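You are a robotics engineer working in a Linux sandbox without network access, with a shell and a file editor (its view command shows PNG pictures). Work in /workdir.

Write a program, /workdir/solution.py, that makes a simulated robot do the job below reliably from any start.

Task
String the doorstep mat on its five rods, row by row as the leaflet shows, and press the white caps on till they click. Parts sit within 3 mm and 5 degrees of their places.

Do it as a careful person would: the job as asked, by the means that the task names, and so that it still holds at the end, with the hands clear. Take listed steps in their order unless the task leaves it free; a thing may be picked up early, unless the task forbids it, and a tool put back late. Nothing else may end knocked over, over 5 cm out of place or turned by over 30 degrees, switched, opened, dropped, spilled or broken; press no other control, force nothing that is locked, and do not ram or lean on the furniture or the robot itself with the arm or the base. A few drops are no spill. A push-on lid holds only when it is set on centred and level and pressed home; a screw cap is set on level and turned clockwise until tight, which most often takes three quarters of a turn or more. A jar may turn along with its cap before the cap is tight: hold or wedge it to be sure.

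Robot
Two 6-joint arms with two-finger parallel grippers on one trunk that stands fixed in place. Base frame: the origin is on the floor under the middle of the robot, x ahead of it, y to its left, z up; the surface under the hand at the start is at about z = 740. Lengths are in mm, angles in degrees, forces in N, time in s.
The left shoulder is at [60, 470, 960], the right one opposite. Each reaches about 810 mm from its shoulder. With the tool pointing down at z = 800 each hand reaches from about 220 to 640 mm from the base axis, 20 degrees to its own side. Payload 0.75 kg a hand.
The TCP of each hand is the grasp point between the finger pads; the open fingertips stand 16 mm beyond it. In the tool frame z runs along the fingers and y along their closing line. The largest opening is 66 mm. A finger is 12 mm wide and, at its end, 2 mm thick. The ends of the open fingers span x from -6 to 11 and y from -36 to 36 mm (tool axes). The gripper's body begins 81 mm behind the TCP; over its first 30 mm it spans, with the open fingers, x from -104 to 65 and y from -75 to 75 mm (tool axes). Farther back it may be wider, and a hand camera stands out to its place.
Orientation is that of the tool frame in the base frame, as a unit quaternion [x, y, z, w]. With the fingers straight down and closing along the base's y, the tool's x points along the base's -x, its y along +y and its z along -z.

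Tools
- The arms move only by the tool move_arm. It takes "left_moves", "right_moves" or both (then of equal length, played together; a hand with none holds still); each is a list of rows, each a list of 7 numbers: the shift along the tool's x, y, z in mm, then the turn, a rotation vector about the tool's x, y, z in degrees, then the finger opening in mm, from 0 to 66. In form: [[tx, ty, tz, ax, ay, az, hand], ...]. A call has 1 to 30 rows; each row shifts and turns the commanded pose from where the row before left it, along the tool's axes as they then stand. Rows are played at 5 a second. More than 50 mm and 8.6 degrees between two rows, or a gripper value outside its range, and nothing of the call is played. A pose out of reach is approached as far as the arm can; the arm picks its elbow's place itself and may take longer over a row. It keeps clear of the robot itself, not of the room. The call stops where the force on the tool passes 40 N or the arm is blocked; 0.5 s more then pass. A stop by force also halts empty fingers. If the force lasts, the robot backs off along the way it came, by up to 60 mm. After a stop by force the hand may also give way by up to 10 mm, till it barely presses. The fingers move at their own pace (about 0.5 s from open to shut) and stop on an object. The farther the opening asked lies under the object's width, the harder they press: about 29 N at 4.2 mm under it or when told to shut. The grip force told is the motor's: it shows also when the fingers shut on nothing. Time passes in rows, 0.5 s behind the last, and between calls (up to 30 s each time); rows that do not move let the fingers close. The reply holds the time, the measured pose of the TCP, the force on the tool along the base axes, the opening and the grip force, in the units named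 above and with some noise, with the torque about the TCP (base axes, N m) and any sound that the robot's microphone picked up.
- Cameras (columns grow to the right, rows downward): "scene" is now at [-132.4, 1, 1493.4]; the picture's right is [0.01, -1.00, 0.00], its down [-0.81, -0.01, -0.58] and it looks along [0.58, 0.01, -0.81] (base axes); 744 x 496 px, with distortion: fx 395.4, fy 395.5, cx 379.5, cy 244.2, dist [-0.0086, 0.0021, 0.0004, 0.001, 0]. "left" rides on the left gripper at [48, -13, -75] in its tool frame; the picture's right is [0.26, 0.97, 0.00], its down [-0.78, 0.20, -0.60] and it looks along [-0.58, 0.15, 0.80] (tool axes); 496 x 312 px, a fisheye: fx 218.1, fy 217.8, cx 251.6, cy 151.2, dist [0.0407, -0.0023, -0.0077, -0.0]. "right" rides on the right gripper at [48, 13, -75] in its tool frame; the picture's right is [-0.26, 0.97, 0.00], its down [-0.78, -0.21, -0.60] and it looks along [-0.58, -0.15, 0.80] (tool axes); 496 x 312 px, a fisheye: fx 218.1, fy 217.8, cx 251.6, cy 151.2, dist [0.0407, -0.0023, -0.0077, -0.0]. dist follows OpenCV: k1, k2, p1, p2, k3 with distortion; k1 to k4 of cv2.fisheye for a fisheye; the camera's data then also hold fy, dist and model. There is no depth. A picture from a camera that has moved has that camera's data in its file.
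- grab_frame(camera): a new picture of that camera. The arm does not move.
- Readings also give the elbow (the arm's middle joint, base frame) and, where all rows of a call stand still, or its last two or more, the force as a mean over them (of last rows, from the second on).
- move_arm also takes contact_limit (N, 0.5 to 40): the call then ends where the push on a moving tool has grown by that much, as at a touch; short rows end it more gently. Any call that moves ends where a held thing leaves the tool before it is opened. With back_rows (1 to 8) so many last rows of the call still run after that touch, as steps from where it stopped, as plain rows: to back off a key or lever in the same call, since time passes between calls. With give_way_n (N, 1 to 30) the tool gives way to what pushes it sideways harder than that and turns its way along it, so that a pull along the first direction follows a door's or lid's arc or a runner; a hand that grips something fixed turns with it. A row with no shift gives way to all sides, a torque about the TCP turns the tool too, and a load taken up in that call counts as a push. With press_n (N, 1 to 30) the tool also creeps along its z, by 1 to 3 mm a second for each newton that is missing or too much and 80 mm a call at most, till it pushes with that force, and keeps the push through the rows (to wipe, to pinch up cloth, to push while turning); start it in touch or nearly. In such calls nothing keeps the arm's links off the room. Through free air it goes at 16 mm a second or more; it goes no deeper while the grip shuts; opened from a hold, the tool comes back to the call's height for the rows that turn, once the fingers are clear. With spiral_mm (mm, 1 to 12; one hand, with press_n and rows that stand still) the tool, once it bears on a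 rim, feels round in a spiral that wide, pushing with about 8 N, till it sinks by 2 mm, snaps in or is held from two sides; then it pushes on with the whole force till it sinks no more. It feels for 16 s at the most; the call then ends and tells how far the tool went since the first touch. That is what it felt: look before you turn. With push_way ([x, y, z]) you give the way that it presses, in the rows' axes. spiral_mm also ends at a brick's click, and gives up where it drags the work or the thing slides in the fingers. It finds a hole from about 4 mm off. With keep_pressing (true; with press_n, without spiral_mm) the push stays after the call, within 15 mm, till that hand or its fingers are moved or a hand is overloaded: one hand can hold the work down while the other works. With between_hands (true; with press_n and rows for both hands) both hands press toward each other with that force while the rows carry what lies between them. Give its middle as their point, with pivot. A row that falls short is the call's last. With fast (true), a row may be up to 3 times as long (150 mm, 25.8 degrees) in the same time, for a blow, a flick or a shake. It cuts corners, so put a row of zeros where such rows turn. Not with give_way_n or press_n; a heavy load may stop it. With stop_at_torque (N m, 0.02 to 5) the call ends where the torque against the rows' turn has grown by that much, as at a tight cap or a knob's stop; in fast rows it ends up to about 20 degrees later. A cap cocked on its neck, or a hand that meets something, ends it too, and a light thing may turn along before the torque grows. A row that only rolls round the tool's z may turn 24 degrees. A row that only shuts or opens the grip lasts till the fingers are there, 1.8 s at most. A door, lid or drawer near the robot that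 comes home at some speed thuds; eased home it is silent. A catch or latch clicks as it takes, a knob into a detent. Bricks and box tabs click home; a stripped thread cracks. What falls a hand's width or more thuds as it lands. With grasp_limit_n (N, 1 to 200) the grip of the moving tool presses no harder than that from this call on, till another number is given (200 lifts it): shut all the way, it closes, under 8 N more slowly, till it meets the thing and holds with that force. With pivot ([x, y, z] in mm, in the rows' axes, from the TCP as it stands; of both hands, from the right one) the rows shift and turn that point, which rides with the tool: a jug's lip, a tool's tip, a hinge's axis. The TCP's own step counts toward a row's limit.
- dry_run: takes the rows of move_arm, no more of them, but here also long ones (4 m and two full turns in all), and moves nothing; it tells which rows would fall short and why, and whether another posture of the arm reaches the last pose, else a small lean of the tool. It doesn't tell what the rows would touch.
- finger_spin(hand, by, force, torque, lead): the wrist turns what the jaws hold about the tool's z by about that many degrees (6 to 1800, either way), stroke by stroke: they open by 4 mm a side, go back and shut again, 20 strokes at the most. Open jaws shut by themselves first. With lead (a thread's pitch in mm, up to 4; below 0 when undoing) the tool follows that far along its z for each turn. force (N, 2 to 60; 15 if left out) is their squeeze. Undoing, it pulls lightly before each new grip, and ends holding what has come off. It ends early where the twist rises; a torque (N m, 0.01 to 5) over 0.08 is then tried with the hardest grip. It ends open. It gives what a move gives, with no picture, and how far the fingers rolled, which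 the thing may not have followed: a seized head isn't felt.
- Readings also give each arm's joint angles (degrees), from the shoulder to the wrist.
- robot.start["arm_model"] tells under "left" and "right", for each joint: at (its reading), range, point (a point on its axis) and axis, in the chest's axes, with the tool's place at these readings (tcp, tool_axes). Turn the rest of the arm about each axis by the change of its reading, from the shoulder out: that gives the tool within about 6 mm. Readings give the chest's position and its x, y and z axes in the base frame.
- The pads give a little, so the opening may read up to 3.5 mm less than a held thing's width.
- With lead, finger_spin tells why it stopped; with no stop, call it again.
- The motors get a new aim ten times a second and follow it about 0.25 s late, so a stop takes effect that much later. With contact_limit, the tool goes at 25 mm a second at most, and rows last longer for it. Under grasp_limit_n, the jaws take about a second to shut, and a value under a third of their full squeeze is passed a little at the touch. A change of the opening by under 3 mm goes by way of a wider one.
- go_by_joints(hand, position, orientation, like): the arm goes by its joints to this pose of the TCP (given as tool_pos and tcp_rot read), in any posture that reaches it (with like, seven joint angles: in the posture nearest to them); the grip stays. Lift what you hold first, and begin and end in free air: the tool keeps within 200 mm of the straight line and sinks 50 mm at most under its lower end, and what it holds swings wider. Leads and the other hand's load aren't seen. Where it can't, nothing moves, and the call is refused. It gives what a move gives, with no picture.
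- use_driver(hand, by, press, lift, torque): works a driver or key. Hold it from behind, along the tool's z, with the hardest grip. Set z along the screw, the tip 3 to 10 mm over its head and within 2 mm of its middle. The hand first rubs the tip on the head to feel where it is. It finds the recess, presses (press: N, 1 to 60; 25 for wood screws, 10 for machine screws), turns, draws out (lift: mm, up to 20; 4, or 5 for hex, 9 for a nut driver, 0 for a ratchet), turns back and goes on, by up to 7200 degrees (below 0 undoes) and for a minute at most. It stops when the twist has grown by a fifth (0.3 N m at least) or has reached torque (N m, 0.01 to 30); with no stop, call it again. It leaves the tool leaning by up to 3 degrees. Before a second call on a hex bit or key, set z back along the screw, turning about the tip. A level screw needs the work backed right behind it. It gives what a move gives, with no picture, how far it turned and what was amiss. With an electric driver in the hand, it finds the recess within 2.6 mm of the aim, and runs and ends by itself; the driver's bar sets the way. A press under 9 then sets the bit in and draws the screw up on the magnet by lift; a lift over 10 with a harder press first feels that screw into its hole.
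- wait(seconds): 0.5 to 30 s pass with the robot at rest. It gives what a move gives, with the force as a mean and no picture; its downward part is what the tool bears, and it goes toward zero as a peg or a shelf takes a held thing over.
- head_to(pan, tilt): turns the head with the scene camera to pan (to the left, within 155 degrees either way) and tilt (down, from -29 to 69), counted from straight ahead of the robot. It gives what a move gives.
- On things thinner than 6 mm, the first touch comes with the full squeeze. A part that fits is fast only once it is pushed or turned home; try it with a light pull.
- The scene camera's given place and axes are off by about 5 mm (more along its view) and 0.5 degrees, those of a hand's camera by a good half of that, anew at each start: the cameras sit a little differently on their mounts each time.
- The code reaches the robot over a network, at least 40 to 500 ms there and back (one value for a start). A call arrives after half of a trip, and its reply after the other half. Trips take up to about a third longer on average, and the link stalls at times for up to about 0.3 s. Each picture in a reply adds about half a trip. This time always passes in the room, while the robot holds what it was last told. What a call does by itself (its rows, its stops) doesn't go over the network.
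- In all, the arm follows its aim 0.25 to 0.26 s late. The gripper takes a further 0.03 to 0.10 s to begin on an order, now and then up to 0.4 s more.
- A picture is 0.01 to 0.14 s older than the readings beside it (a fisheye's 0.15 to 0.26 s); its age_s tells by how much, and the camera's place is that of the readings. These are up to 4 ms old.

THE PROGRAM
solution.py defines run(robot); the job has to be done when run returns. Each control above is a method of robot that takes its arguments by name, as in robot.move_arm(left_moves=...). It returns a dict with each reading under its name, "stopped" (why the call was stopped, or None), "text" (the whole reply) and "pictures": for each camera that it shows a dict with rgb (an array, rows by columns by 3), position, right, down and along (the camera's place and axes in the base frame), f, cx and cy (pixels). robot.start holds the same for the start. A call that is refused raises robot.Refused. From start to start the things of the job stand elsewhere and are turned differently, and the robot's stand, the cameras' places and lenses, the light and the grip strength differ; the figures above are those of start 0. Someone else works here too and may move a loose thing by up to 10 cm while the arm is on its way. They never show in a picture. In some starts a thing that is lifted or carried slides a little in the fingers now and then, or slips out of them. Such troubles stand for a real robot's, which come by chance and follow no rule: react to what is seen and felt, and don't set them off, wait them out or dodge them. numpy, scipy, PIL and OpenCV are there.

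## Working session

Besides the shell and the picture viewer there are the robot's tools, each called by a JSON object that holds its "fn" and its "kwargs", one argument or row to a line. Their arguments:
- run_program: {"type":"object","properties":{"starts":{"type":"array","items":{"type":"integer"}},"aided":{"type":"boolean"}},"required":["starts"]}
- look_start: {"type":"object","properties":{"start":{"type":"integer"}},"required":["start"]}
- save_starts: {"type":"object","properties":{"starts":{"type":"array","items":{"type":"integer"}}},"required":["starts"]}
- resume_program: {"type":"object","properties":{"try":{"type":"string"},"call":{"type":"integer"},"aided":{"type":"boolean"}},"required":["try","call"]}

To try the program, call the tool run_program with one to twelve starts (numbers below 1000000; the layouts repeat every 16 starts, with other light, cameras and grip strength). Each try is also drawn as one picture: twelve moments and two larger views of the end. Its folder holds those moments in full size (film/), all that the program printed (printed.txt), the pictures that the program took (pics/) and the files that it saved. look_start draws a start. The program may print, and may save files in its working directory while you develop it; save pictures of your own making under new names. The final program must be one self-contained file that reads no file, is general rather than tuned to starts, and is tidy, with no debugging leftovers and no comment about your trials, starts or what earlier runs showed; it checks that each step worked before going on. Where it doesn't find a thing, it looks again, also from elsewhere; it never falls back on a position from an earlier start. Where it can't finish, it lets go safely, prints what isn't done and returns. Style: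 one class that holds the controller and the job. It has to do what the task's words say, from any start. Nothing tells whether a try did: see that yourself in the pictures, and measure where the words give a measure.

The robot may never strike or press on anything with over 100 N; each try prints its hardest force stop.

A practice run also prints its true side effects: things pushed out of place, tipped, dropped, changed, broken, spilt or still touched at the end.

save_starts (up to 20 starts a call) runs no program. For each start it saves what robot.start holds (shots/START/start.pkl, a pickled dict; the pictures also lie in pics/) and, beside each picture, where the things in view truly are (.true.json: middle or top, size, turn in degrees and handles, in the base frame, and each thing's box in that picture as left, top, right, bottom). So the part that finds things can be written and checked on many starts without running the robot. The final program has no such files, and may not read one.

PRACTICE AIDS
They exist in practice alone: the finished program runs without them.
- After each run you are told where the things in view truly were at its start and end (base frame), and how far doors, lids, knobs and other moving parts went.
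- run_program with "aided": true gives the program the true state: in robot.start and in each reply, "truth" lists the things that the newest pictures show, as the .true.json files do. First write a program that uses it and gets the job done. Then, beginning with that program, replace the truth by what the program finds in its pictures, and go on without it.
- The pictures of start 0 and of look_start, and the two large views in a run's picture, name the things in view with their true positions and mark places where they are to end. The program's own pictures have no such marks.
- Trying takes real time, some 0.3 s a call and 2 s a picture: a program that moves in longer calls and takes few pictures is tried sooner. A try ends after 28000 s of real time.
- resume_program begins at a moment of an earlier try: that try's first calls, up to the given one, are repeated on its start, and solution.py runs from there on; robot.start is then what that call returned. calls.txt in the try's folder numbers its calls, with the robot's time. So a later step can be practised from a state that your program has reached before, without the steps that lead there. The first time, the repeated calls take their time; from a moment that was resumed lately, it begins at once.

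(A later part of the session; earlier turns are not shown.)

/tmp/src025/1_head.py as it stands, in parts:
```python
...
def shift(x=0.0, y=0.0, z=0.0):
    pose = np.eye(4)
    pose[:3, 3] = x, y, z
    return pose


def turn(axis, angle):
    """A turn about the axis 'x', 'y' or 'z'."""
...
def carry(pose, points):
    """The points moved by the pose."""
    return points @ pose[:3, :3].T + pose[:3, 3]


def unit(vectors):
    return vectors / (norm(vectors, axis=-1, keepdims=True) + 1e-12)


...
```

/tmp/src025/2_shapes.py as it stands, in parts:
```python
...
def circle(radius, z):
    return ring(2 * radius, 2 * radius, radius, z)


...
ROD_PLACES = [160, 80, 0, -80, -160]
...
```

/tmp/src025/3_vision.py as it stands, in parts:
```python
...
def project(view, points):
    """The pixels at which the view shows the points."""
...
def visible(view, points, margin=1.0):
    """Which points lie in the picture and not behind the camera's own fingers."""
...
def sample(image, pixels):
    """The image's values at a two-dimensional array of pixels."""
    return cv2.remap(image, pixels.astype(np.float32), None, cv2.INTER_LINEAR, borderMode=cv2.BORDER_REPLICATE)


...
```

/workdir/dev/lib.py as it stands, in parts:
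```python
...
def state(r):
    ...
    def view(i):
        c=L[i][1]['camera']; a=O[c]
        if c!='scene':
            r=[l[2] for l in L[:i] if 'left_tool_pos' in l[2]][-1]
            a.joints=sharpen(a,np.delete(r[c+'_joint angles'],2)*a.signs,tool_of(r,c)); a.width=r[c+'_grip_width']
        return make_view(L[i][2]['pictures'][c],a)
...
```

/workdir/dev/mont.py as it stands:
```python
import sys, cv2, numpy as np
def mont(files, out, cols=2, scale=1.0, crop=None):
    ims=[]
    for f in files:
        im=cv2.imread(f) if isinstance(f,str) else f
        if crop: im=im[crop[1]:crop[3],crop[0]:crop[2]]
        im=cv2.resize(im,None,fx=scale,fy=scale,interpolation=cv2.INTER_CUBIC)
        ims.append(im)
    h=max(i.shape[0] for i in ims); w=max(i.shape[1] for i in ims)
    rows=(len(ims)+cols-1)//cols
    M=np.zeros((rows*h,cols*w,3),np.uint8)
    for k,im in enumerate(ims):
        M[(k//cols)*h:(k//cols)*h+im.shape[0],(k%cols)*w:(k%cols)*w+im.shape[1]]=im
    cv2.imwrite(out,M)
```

View /tmp/a.png

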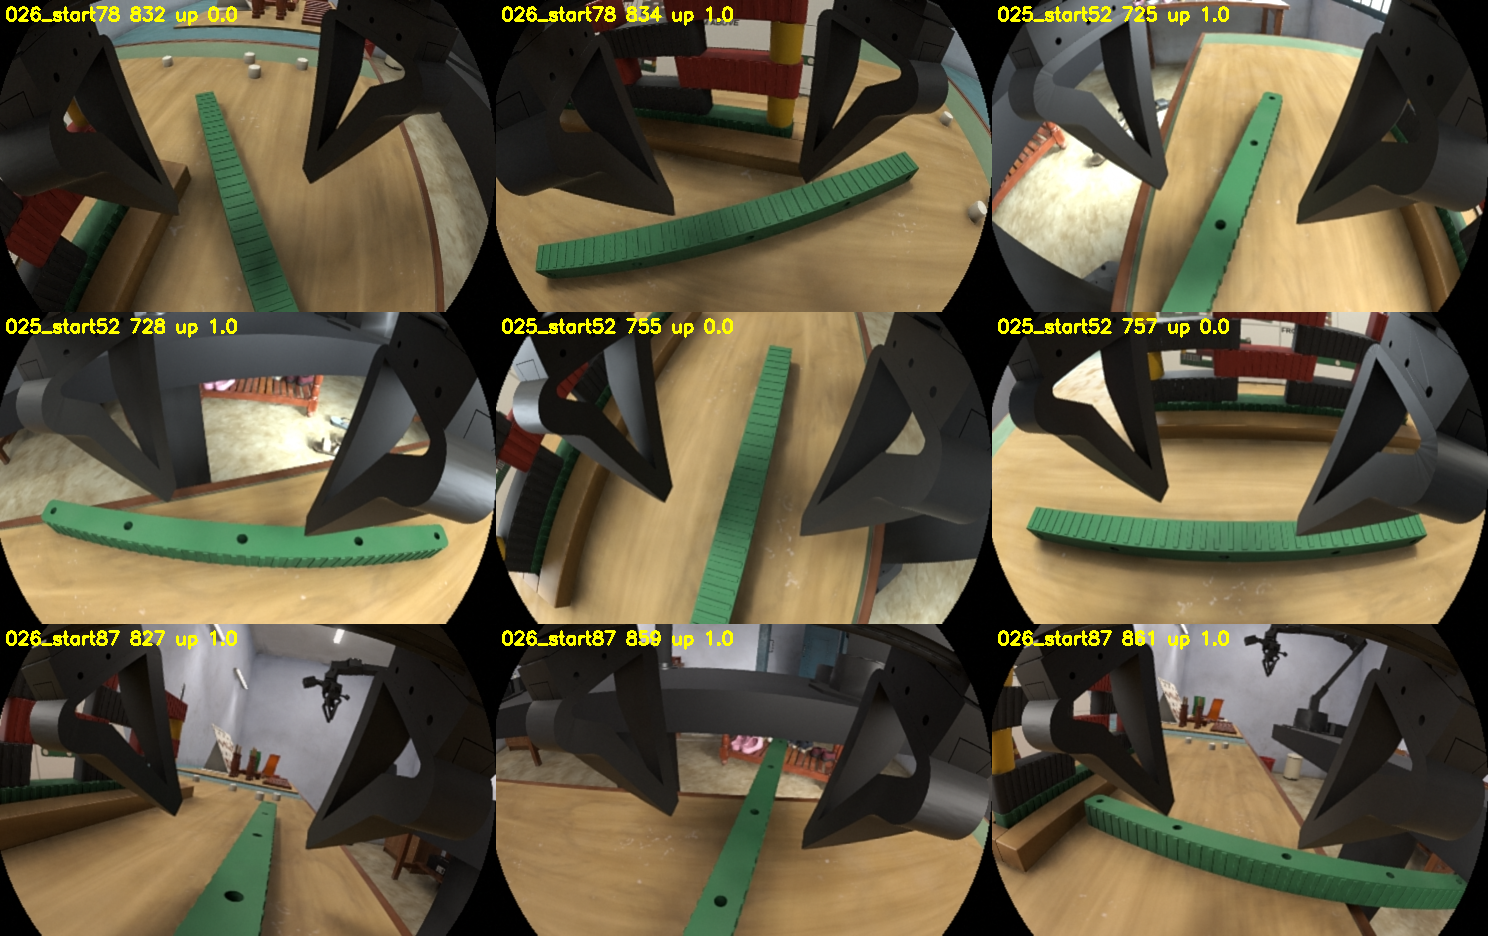

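```bash
cd /workdir/dev; export OMP_NUM_THREADS=1; python - <<'EOF'
import glob,re,numpy as np
R={}
for f in sorted(glob.glob('/workdir/runs/01[89]*/log.txt')+glob.glob('/workdir/runs/02*/log.txt')):
    last=None
    for l in open(f):
        m=re.match(r'(\d+)\s+inspect (.*?) \[.*?\] \[.*?\] up \S+ \[(.*?)\] (\S+)',l)
        if m: last=(float(m[4]),m[3],f.split('/')[-2][2:],m[1]); kind=m[2]
        if '  gripped ' in l and float(l.split()[2])>14 and last: R.setdefault(kind,[]).append(last); last=None
for k,v in R.items(): v.sort(); print(k,len(v),v[:4])
EOF
cat > r7.py <<'EOF'
from lib import *
from multiprocessing import Pool
def one(d):
    S=state(os.path.basename(d)); out=[]; I={int(l.split()[0]) for l in open(d+'/log.txt') if 'inspect edge' in l}
    for i,k,p in S.keep:
        if k=='edge strip' and i in I:
            v=S.view(i); T=[t for t in S.L[i][2].get('truth',[]) if 'strip' in t['name']]
            up=max((p@turn('x',r) for r in (0,90,180,270)),key=lambda q:q[2,2]); D=[]
            for x in ROD_PLACES:
                face=up@shift(x); pts=carry(face,np.array([circle(r,11) for r in (1,2.2,6.3)]))
                if unit(carry(inv(face),v.eye))[2]>0.35 and visible(v,pts).all():
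                    L=np.log(sample(v.smooth,project(v,pts))+4); D.append([np.percentile(L[2,:,c],30)-L[:2,:,c].min() for c in (0,1)])
            out.append((T[0]['tilt'] if T else -1,round(abs(p[2,2])),d[-12:],i,np.round(np.median(D,0),2) if D else np.zeros(2),len(D)))
    return out
if __name__=='__main__':
    R=sum(Pool(2).map(one,[d for d in sorted(glob.glob('/workdir/runs/01[689]*')+glob.glob('/workdir/runs/02[2356]*'))]),[])
    U=[r for r in R if r[0]<45 or r[0]>135]; U.sort(key=lambda r:r[4][0]); print(len(U)); [print(r) for r in U[:8]]
    print('side'); [print(r) for r in R if 45<r[0]<135]
EOF
python r7.py
```

```text
black link 273 [(0.14, '0.73', '6_start85', '108'), (0.19, '0.71', '9_start85', '107'), (0.26, '0.62', '5_start85', '126'), (0.36, '0.72 0.77', '6_start87', '576')]
spacer 258 [(0.57, '0.77', '3_start383', '607'), (0.83, '0.72 0.60', '5_start85', '614'), (0.88, '0.82', '2_start251', '575'), (0.89, '0.70', '2_start1668', '253')]
red link 269 [(0.95, '0.82', '2_start319', '384'), (0.98, '0.73', '8_start66', '349'), (0.99, '0.72', '3_start347', '260'), (0.99, '0.75', '9_start95', '482')]
edge strip 60 [(0.92, '0.87', '2_start319', '829'), (0.98, '0.75', '3_start383', '734'), (0.99, '0.86', '5_start64', '672'), (1.0, '0.60 0.70', '6_start78', '834')]
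cap 281 [(0.64, '0.63', '3_start441', '799'), (0.69, '0.70', '8_start64', '771'), (0.7, '0.60 0.58', '9_start89', '1307'), (0.7, '0.69', '3_start451', '689')]
64
(0, 1, '/026_start87', 859, array([0.92, 0.68], dtype=float32), 4)
(0, 1, '25_start1668', 731, array([0.96, 0.77], dtype=float32), 3)
(0, 1, '22_start1668', 694, array([1.05, 0.83], dtype=float32), 3)
(0, 1, '023_start362', 677, array([1.2, 0.9], dtype=float32), 2)
(0, 1, '022_start200', 722, array([1.24, 0.92], dtype=float32), 2)
(0, 1, '022_start217', 737, array([1.29, 0.93], dtype=float32), 2)
(0, 1, '/016_start52', 682, array([1.31, 1.02], dtype=float32), 3)
(0, 1, '22_start1668', 696, array([1.31, 0.98], dtype=float32), 2)
side
(90, 0, '/016_start52', 708, array([ 0.02, -0.  ], dtype=float32), 3)
(90, 0, '/016_start52', 711, array([0.05, 0.04], dtype=float32), 3)
(90, 0, '22_start1668', 723, array([0.06, 0.04], dtype=float32), 3)
(90, 0, '22_start1668', 725, array([0.09, 0.07], dtype=float32), 2)
(90, 0, '25_start1668', 759, array([0.06, 0.05], dtype=float32), 3)
(90, 0, '25_start1668', 761, array([0.06, 0.05], dtype=float32), 2)
(90, 0, '025_start388', 799, array([0.12, 0.06], dtype=float32), 3)
(90, 0, '025_start388', 801, array([0.13, 0.11], dtype=float32), 2)
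(90, 0, '/025_start52', 755, array([0.03, 0.02], dtype=float32), 3)
(90, 0, '/025_start52', 757, array([0.07, 0.07], dtype=float32), 3)
(90, 0, '/026_start78', 832, array([-0.04, -0.04], dtype=float32), 3)
(90, 1, '/026_start78', 834, array([ 0.02, -0.01], dtype=float32), 5)
(90, 0, '/026_start78', 1018, array([-0.,  0.], dtype=float32), 3)
(90, 1, '/026_start78', 1020, array([0.03, 0.02], dtype=float32), 3)
(90, 0, '/026_start78', 1199, array([-0.05, -0.04], dtype=float32), 3)
(90, 1, '/026_start78', 1201, array([0.02, 0.  ], dtype=float32), 3)
(90, 0, '/026_start78', 1395, array([-0.04, -0.03], dtype=float32), 3)
(90, 1, '/026_start78', 1397, array([ 0.  , -0.01], dtype=float32), 3)
(90, 0, '/026_start78', 1584, array([0.07, 0.04], dtype=float32), 3)
(90, 0, '/026_start78', 1586, array([0.17, 0.11], dtype=float32), 3)
(90, 1, '/026_start85', 1155, array([-0.04, -0.04], dtype=float32), 2)
(90, 1, '/026_start85', 1320, array([0.68, 0.47], dtype=float32), 1)
(90, 0, '/026_start85', 1485, array([-0.06, -0.05], dtype=float32), 3)
(90, 0, '/026_start85', 1487, array([0.08, 0.07], dtype=float32), 2)
```

```bash
cd /workdir/dev; ls; wc -l src/*; cat src/1_head.py src/2_shapes.py
```

```text
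base0.py
build.py
cal0.py
cal_009_start33.p
cal_009_start35.p
cal_009_start36.p
cal_009_start37.p
cal_009_start38.p
cal_009_start39.p
cal_009_start41.p
cal_009_start42.p
cal_009_start43.p
cal_009_start45.p
cal_009_start46.p
cal_009_start47.p
cam.py
design.py
drops.py
ed.py
ends.py
exp1.py
exp2.py
exp3.py
exp4.py
exp5.py
exp6.py
exp7.py
exp8.py
fitmodel.py
fric.py
geo.py
geo2.py
kin.py
known0.py
lay.py
lib.py
mini.py
mkheld.py
mkinsp.py
mont.py
ortho.py
pdiff.py
r1.py
r2.py
r3.py
r4.py
r5.py
r6.py
r7.py
rec.py
replay.py
seq.py
show.py
src
summ.py
t.py
t2.py
t3.py
t4.py
tacc.py
tbias.py
tcal.py
thand.py
theld.py
tinsp.py
tk2.py
tkeep.py
tplan.py
tplay.py
tprop.py
tprop2.py
tres.py
truepose.py
tseat.py
unused.py
  167 src/1_head.py
  105 src/2_shapes.py
  231 src/3_vision.py
  288 src/4_find.py
   90 src/5_space.py
  196 src/6_plan.py
  643 src/7_job.py
 1720 total
"""Strings the doorstep mat on its five rods and presses the caps on.

Lengths are in mm, angles in degrees, poses are 4 x 4 matrices in the base frame.
"""
from contextlib import suppress
from functools import lru_cache
from itertools import product
from types import SimpleNamespace as Record

import cv2
import numpy as np
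from numpy.linalg import inv, norm
from scipy import ndimage
from scipy.linalg import block_diag
from scipy.spatial import ConvexHull
from scipy.spatial.distance import cdist
from scipy.spatial.transform import Rotation

X, Y, Z = np.eye(3)


# ---------------------------------------------------------------- poses

def shift(x=0.0, y=0.0, z=0.0):
    pose = np.eye(4)
    pose[:3, 3] = x, y, z
    return pose


def turn(axis, angle):
    """A turn about the axis 'x', 'y' or 'z'."""
    i, j = {'x': (1, 2), 'y': (2, 0), 'z': (0, 1)}[axis]
    cos, sin = np.cos(np.radians(angle)), np.sin(np.radians(angle))
    pose = np.eye(4)
    pose[i, i], pose[i, j], pose[j, i], pose[j, j] = cos, -sin, sin, cos
    return pose


def nudge(pose, step):
    """The pose shifted by step[:3] and turned on the spot by the rotation vector step[3:]."""
    moved = shift(*(pose[:3, 3] + step[:3]))
    moved[:3, :3] = cv2.Rodrigues(np.radians(step[3:]))[0] @ pose[:3, :3]
    return moved


def step_between(start, end):
    """The step for which nudge(start, step) is end."""
    spin = Rotation.from_matrix(end[:3, :3] @ start[:3, :3].T).as_rotvec(degrees=True)
    return np.r_[end[:3, 3] - start[:3, 3], spin]


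def unlike(poses, other):
    """How differently each of the poses is turned than the other, from 0 to 2.8."""
    return norm(poses[:, :3, :3] - other[:3, :3], axis=(1, 2))


def carry(pose, points):
    """The points moved by the pose."""
    return points @ pose[:3, :3].T + pose[:3, 3]


def unit(vectors):
    return vectors / (norm(vectors, axis=-1, keepdims=True) + 1e-12)


def heading(direction):
    return np.degrees(np.arctan2(direction[1], direction[0]))


def levelled(pose):
    """The upright pose with the same place and heading."""
    return shift(*pose[:3, 3]) @ turn('z', heading(pose[:3, 0]))


def pointing(yaw, lean):
    """The tool pointing down, its tip swung by lean toward the heading yaw, its camera beneath."""
    return turn('z', yaw) @ turn('y', 180 - lean)


# ---------------------------------------------------------------- arms

JOINT_AXES = 'zyyzyz'
JOINT_PLACES = [shift(), shift(), shift(59.55, 0, 300), shift(z=300), shift(), shift(z=199.8)]
JOINT_RANGE = np.array([[-120, -85, 20, -165, 16, -168], [120, 66, 165, 165, 112, 168]])

# What sets an arm's true pose apart from its readings, and how large that usually is: the
# joints' zeros, their sag, the stand of the shoulder and the seat of the hand's camera.
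ZERO, SAG, STAND, SEAT = (slice(i, i + 6) for i in (0, 6, 12, 18))
ARM_SPREAD = np.array([2, 1, 1, 4, 4, 4] + [0.01, 0.5, 0.5, 1, 1, 0.01]
                      + [8, 8, 6, 0.8, 0.8, 0.01] + [3, 3, 4, 0.4, 0.4, 0.4])
HEAD_SPREAD = np.array([8, 8, 8, 0.7, 0.7, 0.7])
NO_ERROR = np.zeros(len(ARM_SPREAD))


def chain(base, joints):
    """The frames behind the six joints; the last is the tool's."""
    frames = []
    for place, axis, angle in zip(JOINT_PLACES, JOINT_AXES, joints):
        base = base @ place @ turn(axis, angle)
        frames.append(base)
    return np.array(frames)


def jacobian(frames, point):
    """The step of a point on the hand for one degree of each joint."""
    axes = frames[range(6), :3, ['xyz'.index(axis) for axis in JOINT_AXES]]
    return np.vstack([np.radians(np.cross(axes, point - frames[:, :3, 3])).T, axes.T])


def joint_errors(joints, error):
    """By how much the joints truly stand off their readings."""
    frames = chain(np.eye(4), joints)
    levers = -np.degrees(jacobian(frames, carry(frames[-1], -110 * Z))[2]) / 1000
    return error[ZERO] + error[SAG] * levers


def arm_frames(arm, joints, error):
    """The true frames of an arm at these joint readings."""
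    return chain(nudge(arm.shoulder, error[STAND]), joints + joint_errors(joints, error))


def true_joints(arm, tools):
    """The true joint angles for one or many tool poses, or as near them as the arm is long."""
    tools = inv(nudge(arm.shoulder, arm.error[STAND])) @ tools
    x, y, z = np.moveaxis(tools[..., :3, 3] - JOINT_PLACES[5][2, 3] * tools[..., :3, 2], -1, 0)
    upper, fore = norm(JOINT_PLACES[2][:3, 3]), JOINT_PLACES[3][2, 3]
    crook = np.arctan2(JOINT_PLACES[2][0, 3], JOINT_PLACES[2][2, 3])
    bend = np.arccos(np.clip((x * x + y * y + z * z - upper ** 2 - fore ** 2) / (2 * upper * fore), -1, 1))
    waist = np.arctan2(y, x)
    dip = np.arctan2(np.hypot(x, y), z) - np.arctan2(fore * np.sin(bend), upper + fore * np.cos(bend)) + bend
    side = np.stack([-np.sin(waist), np.cos(waist), 0 * waist], -1)
    along = np.stack([np.cos(waist) * np.sin(dip), np.sin(waist) * np.sin(dip), np.cos(dip)], -1)
    wrist = np.stack([np.cross(side, along), side, along], -2) @ tools[..., :3, :3]
    return np.degrees(np.stack([waist, dip - bend - crook, bend + crook,
                                np.arctan2(wrist[..., 1, 2], wrist[..., 0, 2]),
                                np.arccos(np.clip(wrist[..., 2, 2], -1, 1)),
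                                np.arctan2(wrist[..., 2, 1], -wrist[..., 2, 0])], -1))


def solve_joints(arm, tool):
    """The joint readings at which the tool truly is at this pose."""
    joints = true_joints(arm, tool)
    return joints - joint_errors(joints - arm.error[ZERO], arm.error)


def strain(arm, tools):
    """How near to its limits the arm comes at one or many tool poses; infinite beyond them."""
    joints = true_joints(arm, tools) - arm.error[ZERO]
    spare = np.minimum(joints - JOINT_RANGE[0], JOINT_RANGE[1] - joints)
    squeeze = np.maximum(1 - spare / [10, 10, 25, 10, 12, 10], 0)
    return np.where(spare.min(-1) > 0, (6 * squeeze ** 2 + 24 * squeeze ** 8).sum(-1), np.inf)


def tool_steps(arm, aims):
    """The tool's steps, each along its own axes, from each of these joint angles to the next."""
    tools = [chain(arm.shoulder, joints)[-1] for joints in aims]
    return np.array([step_between(np.eye(4), inv(start) @ end) for start, end in zip(tools, tools[1:])])


def sharpen(arm, joints, tool):
    """Joint readings refined by the tool pose that was read with them."""
    frames = chain(arm.shoulder, joints)
    weight = 1 / np.array([0.1, 0.1, 0.1, 0.06, 0.06, 0.06])
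    slope = jacobian(frames, tool[:3, 3]) * weight[:, None]
    miss = step_between(frames[-1], tool) * weight
    return joints + np.linalg.solve(slope.T @ slope + np.eye(6) / 0.06 ** 2, slope.T @ miss)


# ---------------------------------------------------------------- shapes

def solid(corners):
    """A convex body: its corners and its bounding planes."""
    corners = np.array(corners, float)
    hull = ConvexHull(corners)
    return Record(corners=corners[hull.vertices], planes=np.unique(hull.equations.round(5), axis=0))


def skin(corners, spacing=7):
    """Points all over the surface of a convex body."""
    corners = np.array(corners, float)
    blends = np.array([(a, b, 60 - a - b) for a in range(61) for b in range(61 - a)]) / 60
    blends = blends[np.argsort(blends.min(1), kind='stable')]
    points = np.vstack([corners, *np.tensordot(blends, corners[ConvexHull(corners).simplices.T], 1)])
    return points[np.unique(np.rint(points / spacing), axis=0, return_index=True)[1]]


def box(xs, ys, zs):
    return list(product(xs, ys, zs))


def ring(length, width, radius, z):
    """A level rectangle with round corners."""
    quarters = []
    for quarter, (x, y) in enumerate([(1, 1), (-1, 1), (-1, -1), (1, -1)]):
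        angles = np.radians(90 * quarter + np.linspace(0, 90, 7))
        quarters.append(np.c_[x * (length / 2 - radius) + radius * np.cos(angles),
                              y * (width / 2 - radius) + radius * np.sin(angles), np.full(7, z)])
    return np.vstack(quarters)


def circle(radius, z):
    return ring(2 * radius, 2 * radius, radius, z)


def part_shape(colour, rings, holes):
    """A part given by its rings from top to bottom, with holes along its x axis."""
    shape = solid(np.vstack(rings))
    shape.colour, shape.holes, shape.ends = colour, holes, (rings[0], rings[-1])
    shape.length, shape.width, shape.height = np.ptp(shape.corners, axis=0)
    shape.round, shape.skin = shape.length < 30, skin(shape.corners)
    return shape


def bar_shape(colour, length, height, holes):
    levels = [(height / 2, 22), (height / 2 - 2, 23.2), (2 - height / 2, 23.2), (-height / 2, 22)]
    return part_shape(colour, [ring(length, width, 6, z) for z, width in levels], holes)


ROD_PLACES = [160, 80, 0, -80, -160]
HOLE = 7.3
SHAPES = {
    'black link': bar_shape('black', 106, 30, [-40, 40]),
    'red link': bar_shape('red', 106, 30, [-40, 40]),
    'edge strip': bar_shape('green', 346, 22, ROD_PLACES),
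    'spacer': part_shape('yellow', [circle(12, z) for z in (15, -15)], [0]),
    'cap': part_shape('white', [circle(8.6, 9), circle(10, 4.5), circle(10, -7.5), circle(9.3, -9)], [0]),
}

# The jig's frame lies in the middle of the top of the mat edge that carries the rods, x along them.
BOARD_TOP, TABLE_TOP, JIG_TOP = 749.0, 740.0, 779.0
ROD_LENGTH, ROD_RADIUS = 155.0, 3.0
JIG = Record(rim=ring(346, 22, 6, 0))
BOARD = np.array([[-463, -298], [463, 260]])
TABLE = np.array([[-600, -330], [600, 282]])
RAILS = solid(box((-189, 189), (-38, 38), (-30, -11)))
LEAFLET = solid(box((-212, 212), (-101, -367), [-30]) + box((-212, 212), [-234], [241]))


def inset(area, jig, points):
    """How far the points lie inside an area of the jig's frame."""
    local = carry(inv(jig), points)[..., :2]
    return np.minimum(local - area[0], area[1] - local).min(-1)


def hover(shape, pose, jig, border=0):
    """How high a part floats over the table or the board, of which a border is left out."""
    points = carry(pose, shape.skin)
    return (points[:, 2] - np.where(inset(BOARD, jig, points) > border, BOARD_TOP, TABLE_TOP)).min()


def rested(shape, pose, jig, border=0):
    """The pose, raised or lowered till the part touches table or board."""
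    return shift(z=-hover(shape, pose, jig, border)) @ pose


def fingers(opening):
    """The two fingers in the tool frame."""
    sections = [(16.5, (-5, 9), 3), (-36, (-26, 25), 24), (-50, (-28, 28), 28), (-74, (-20, 20), 28)]
    return [solid([corner for z, xs, thick in sections
                   for corner in box(xs, (side * opening / 2, side * (opening / 2 + thick)), [z])])
            for side in (1, -1)]


def screened(body, eye, points, margin):
    """Which points the body, grown by the margin, hides from the eye."""
    outside = body.planes[:, :3] @ eye + body.planes[:, 3] - margin
    rate = (points - eye) @ body.planes[:, :3].T + 1e-9
    crossing = -outside / rate
    enters = np.where(rate < 0, crossing, 0).max(-1, initial=0)
    leaves = np.where(rate > 0, crossing, 1).min(-1, initial=1)
    return enters < leaves
```

```bash
cd /workdir/dev; cat src/3_vision.py
```

```text
# ---------------------------------------------------------------- cameras

def camera_pose(picture):
    pose = shift(*picture['position'])
    axes = np.transpose([picture['right'], picture['down'], picture['along']])
    pose[:3, :3] = Rotation.from_matrix(axes).as_matrix()
    return pose


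def make_view(picture, owner):
    """A picture with what is needed to measure in it; its owner is an arm or the head."""
    view = Record(owner=owner, told=camera_pose(picture), rgb=np.asarray(picture['rgb']),
                  focal=np.array([picture['f'], picture.get('fy', picture['f'])]),
                  centre=np.array([picture['cx'], picture['cy']]),
                  lens=picture.get('dist', np.zeros(5)), fisheye=picture.get('model') == 'fisheye', colours=None)
    view.smooth = cv2.GaussianBlur(view.rgb.astype(np.float32), (0, 0), 0.7)
    view.linear = cv2.GaussianBlur((view.rgb.astype(np.float32) / 255) ** 2.2, (0, 0), 0.7)
    view.on_hand = owner.name != 'scene'
    if view.on_hand:
        view.joints = sharpen(owner, owner.joints, view.told @ inv(owner.mount))
        view.fingers = fingers(owner.width)
    place_view(view)
    return view


def true_camera(view, error):
    """The camera's pose, if its owner has these errors."""
    if not view.on_hand:
        return nudge(view.told, error)
    return arm_frames(view.owner, view.joints, error)[-1] @ nudge(view.owner.mount, error[SEAT])


def place_view(view):
    """Brings the view's pose up to date with what is known of its owner's errors."""
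    view.pose = true_camera(view, view.owner.error)
    view.eye = view.pose[:3, 3]
    if view.on_hand:
        view.tool = arm_frames(view.owner, view.joints, view.owner.error)[-1]


def project(view, points):
    """The pixels at which the view shows the points."""
    local = (points - view.eye) @ view.pose[:3, :3]
    k = view.lens
    if view.fisheye:
        angle = np.arctan2(norm(local[..., :2], axis=-1, keepdims=True), local[..., 2:])
        flat = unit(local[..., :2]) * angle * np.polyval([*k[3::-1], 1], np.minimum(angle ** 2, 2))
    else:
        flat = np.clip(local[..., :2] / np.maximum(local[..., 2:], 1), -2, 2)
        square = (flat ** 2).sum(-1, keepdims=True)
        skew = np.array([k[3], k[2]])
        flat = flat * (np.polyval([k[4], k[1], k[0], 1], square) + 2 * (flat @ skew)[..., None]) + square * skew
    return flat * view.focal + view.centre


def visible(view, points, margin=1.0):
    """Which points lie in the picture and not behind the camera's own fingers."""
    pixels = project(view, points)
    size = np.array(view.rgb.shape[1::-1])
    seen = np.all((pixels > 3) & (pixels < size - 4), axis=-1)
    if view.on_hand:
        seen &= (norm(pixels - view.centre, axis=-1) < 0.47 * size[0]) & (norm(points - view.eye, axis=-1) > 18)
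        to_tool = inv(view.tool)
        for finger in view.fingers:
            seen[seen] = ~screened(finger, carry(to_tool, view.eye), carry(to_tool, points[seen]), margin)
    return seen


def sample(image, pixels):
    """The image's values at a two-dimensional array of pixels."""
    return cv2.remap(image, pixels.astype(np.float32), None, cv2.INTER_LINEAR, borderMode=cv2.BORDER_REPLICATE)


# ---------------------------------------------------------------- measuring poses by their edges

def loop_samples(loop, eye, count):
    """Points on a closed line, evenly spread as seen from the eye, and the line's directions there."""
    legs = np.roll(loop, -1, axis=0) - loop
    sights = unit(loop - eye)
    run = np.r_[0, np.cumsum(norm(np.roll(sights, -1, axis=0) - sights, axis=1))]
    at = np.interp((np.arange(count) + 0.5) * run[-1] / count, run, np.arange(len(run)))
    leg = at.astype(int)
    return loop[leg] + legs[leg] * (at - leg)[:, None], unit(legs[leg])


def model_edges(shape, eye):
    """Points and directions of the edges that a part or the jig shows to the eye, in its own frame."""
    if shape is JIG:
        edges = [loop_samples(JIG.rim, eye, 100)]
        for place, side in product(ROD_PLACES, (-1, 1)):
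            if norm(eye - [place, 0, ROD_LENGTH]) < 250:
                flank = place * X + side * ROD_RADIUS * unit(np.cross(Z, eye - place * X))
                heights = np.arange(10, ROD_LENGTH - 14, 6)
                edges.append((flank + np.outer(heights, Z), np.tile(Z, (len(heights), 1))))
    else:
        ahead = unit(-eye)
        across = unit(np.cross(ahead, [0.3, 0.5, 0.8]))
        rays = (shape.corners - eye) @ np.transpose([across, np.cross(ahead, across), ahead])
        flat = 1000 * rays[:, :2] / np.maximum(rays[:, 2:], 1)
        outline = shape.corners[cv2.convexHull(flat.astype(np.float32), returnPoints=False)[:, 0]]
        count = 24 + int(shape.length / 4)
        edges = [loop_samples(outline, eye, count)]
        for rim in shape.ends:
            level = rim[0, 2]
            if eye[2] / level > 1:
                edges.append(loop_samples(rim, eye, count))
                if shape.colour != 'white' or level < 0:
                    edges += [loop_samples(circle(HOLE / 2, level) + place * X, eye, 16)
                              for place in shape.holes]
    return (np.vstack(column) for column in zip(*edges))


def common_offsets(clearness, offsets, slope, radius):
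    """Where each edge lies at the one shift of the whole model that brings the most of them onto edges."""
    ways = slope @ np.linalg.eigh(slope.T @ slope)[1][:, 1:] / np.median(norm(slope, axis=1))
    shifts = np.array(list(product(np.arange(-radius, radius + 1), repeat=2)))
    tried = shifts @ ways.T
    columns = np.clip(np.rint((tried - offsets[0]) * 2).astype(int), 0, len(offsets) - 1)
    scores = clearness[np.arange(len(slope)), columns].sum(1)
    return tried[np.argmax(scores * (1 - 0.1 * (norm(shifts, axis=1) / radius) ** 2))]


def match_edges(view, shape, pose, radius):
    """Seeks each of the model's edges within so many pixels.

    Gives the normal equations for the step that brings the pose onto the edges found, a score
    from 0 to 1 for how well the pose fits as it is, and the evidence: how much it explains.
    """
    points, directions = model_edges(shape, carry(inv(pose), view.eye))
    points, directions = carry(pose, points), directions @ pose[:3, :3].T
    seen = visible(view, points)
    if seen.sum() < 16:
        return Record(matrix=np.zeros((6, 6)), vector=np.zeros(6), score=0.0, evidence=0.0)
    points, directions = points[seen], directions[seen]
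    pixels = project(view, points)
    motion = (project(view, points[:, None] + 0.1 * np.eye(3)) - pixels[:, None]) / 0.1
    along = unit(np.einsum('ni,nij->nj', directions, motion))
    normal = along @ [[0, 1], [-1, 0]]
    slope = np.einsum('nij,nj->ni', motion, normal)

    radius = radius if view.on_hand else min(radius, 4)
    offsets = np.arange(-radius - 2, radius + 2.1, 0.5)
    grid = pixels[:, None] + offsets[:, None] * normal[:, None]
    profile = sum(sample(view.linear, grid + side * along[:, None]) for side in (-1, 0, 1)) / 3
    level = (profile[:, 2:] + profile[:, :-2]).mean(2) / 4 + profile.mean((1, 2))[:, None] / 2
    contrast = norm(profile[:, 2:] - profile[:, :-2], axis=2) / (level + 0.01)
    before, middle, after, offsets = contrast[:, :-2], contrast[:, 1:-1], contrast[:, 2:], offsets[2:-2]
    agreed = np.zeros(len(points))
    if radius > 3:
        agreed = common_offsets(middle / (middle + 0.5), offsets, slope, radius)
    window = 1.5 + radius / 4
    peaks = middle * ((middle >= before) & (middle > after))
    choice = np.argmax(np.sqrt(peaks) * np.exp(-((offsets - agreed[:, None]) / window) ** 2), axis=1)
    best = np.arange(len(points)), choice
    vertex = (after - before)[best] / np.maximum((2 * middle - before - after)[best], 1e-6)
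    miss = offsets[choice] + 0.25 * np.clip(vertex, -1, 1)
    clear = peaks[best] ** 2 / (peaks[best] ** 2 + 0.15 ** 2)

    scatter = 0.4 ** 2 + (0.25 * norm(slope, axis=1)) ** 2
    trust = clear / (1 + (miss - agreed) ** 2 / (scatter + (window / 2.5) ** 2)) ** 2
    crowding = np.exp(-cdist(pixels, pixels, 'sqeuclidean') / 25).sum(1)
    weight = trust * min(1, 2 * trust.mean()) ** 2 / (2 * scatter * np.maximum(crowding, 2))
    rows = np.c_[slope, np.radians(np.cross(points - pose[:3, 3], slope))]
    hits = clear * np.exp(-miss ** 2 / (4 * scatter))
    return Record(matrix=rows.T @ (rows * weight[:, None]), vector=rows.T @ (weight * miss),
                  score=hits.sum() / (len(hits) + 4), evidence=((hits - 0.3) / crowding).sum())


def firmness(spread, frame=np.eye(4)):
    """How firmly a pose is known (its inverse covariance), from its spread along a frame's axes."""
    axes = np.kron(np.eye(2), frame[:3, :3])
    return axes @ np.diag(1 / np.square(spread)) @ axes.T


def fit_pose(views, shape, expected, firm, start=None, radii=(12, 8, 5, 4, 3, 2, 2, 2)):
    """Lets a pose settle on the edges in the views, held to the expected one as firmly as given.

    Views from different places may disagree by up to a millimetre, so each has a slip of its own.
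    """
    pose, slips = expected if start is None else start, np.zeros((len(views), 3))
    slip_firm = np.clip(norm(views[0].eye - views[-1].eye) / 100, 0.01, 0.8) ** -2
    links = [np.c_[np.eye(6), np.kron(own, np.eye(6, 3))] for own in np.eye(len(views))]
    for radius in radii:
        matches = [match_edges(view, shape, shift(*slip) @ pose, radius) for view, slip in zip(views, slips)]
        matrix = block_diag(firm, slip_firm * np.eye(slips.size))
        vector = np.r_[firm @ step_between(pose, expected), -slip_firm * slips.ravel()]
        for link, match in zip(links, matches):
            matrix, vector = matrix + link.T @ match.matrix @ link, vector + link.T @ match.vector
        step = np.linalg.solve(matrix, vector)
        pose, slips = nudge(pose, step[:6]), slips + step[6:].reshape(-1, 3)
    return Record(pose=pose, seen=[shift(*slip) @ pose for slip in slips], scores=[match.score for match in matches],
                  evidence=sum(match.evidence for match in matches))


def adjust(views, things, radii):
    """Fits the errors of arms and head and the poses of the things to all views at once."""
    owners = list({view.owner.name: view.owner for view in views}.values())
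    ends = np.cumsum([len(owner.error) for owner in owners] + [6] * len(things))
    spans = np.split(np.arange(ends[-1]), ends[:-1])
    for view in views:
        place_view(view)
    for radius in radii:
        matrix, vector = np.zeros((ends[-1], ends[-1])), np.zeros(ends[-1])
        for owner, span in zip(owners, spans):
            matrix[span, span], vector[span] = 1 / owner.spread ** 2, -owner.error / owner.spread ** 2
            for view in [view for view in views if view.owner is owner]:
                effect = np.transpose([step_between(view.pose, true_camera(view, owner.error + 0.01 * change)) / 0.01
                                       for change in np.eye(len(span))])
                for thing, own in zip(things, spans[len(owners):]):
                    lever = thing.pose[:3, 3] - view.eye
                    if view.on_hand and norm(lever) > 420:
                        continue
                    match = match_edges(view, thing.shape, thing.pose, radius)
                    swing = np.radians(np.cross(effect[3:].T, lever)).T
                    link = np.c_[-np.vstack([effect[:3] + swing, effect[3:]]), np.eye(6)]
                    both = np.r_[span, own]
                    matrix[np.ix_(both, both)] += link.T @ match.matrix @ link
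                    vector[both] += link.T @ match.vector
        for thing, own in zip(things, spans[len(owners):]):
            matrix[np.ix_(own, own)] += thing.firm
            vector[own] += thing.firm @ step_between(thing.pose, thing.expected)
        step = np.linalg.solve(matrix, vector)
        for owner, span in zip(owners, spans):
            owner.error = owner.error + step[span]
        for thing, own in zip(things, spans[len(owners):]):
            thing.pose = nudge(thing.pose, step[own])
        for view in views:
            place_view(view)
```

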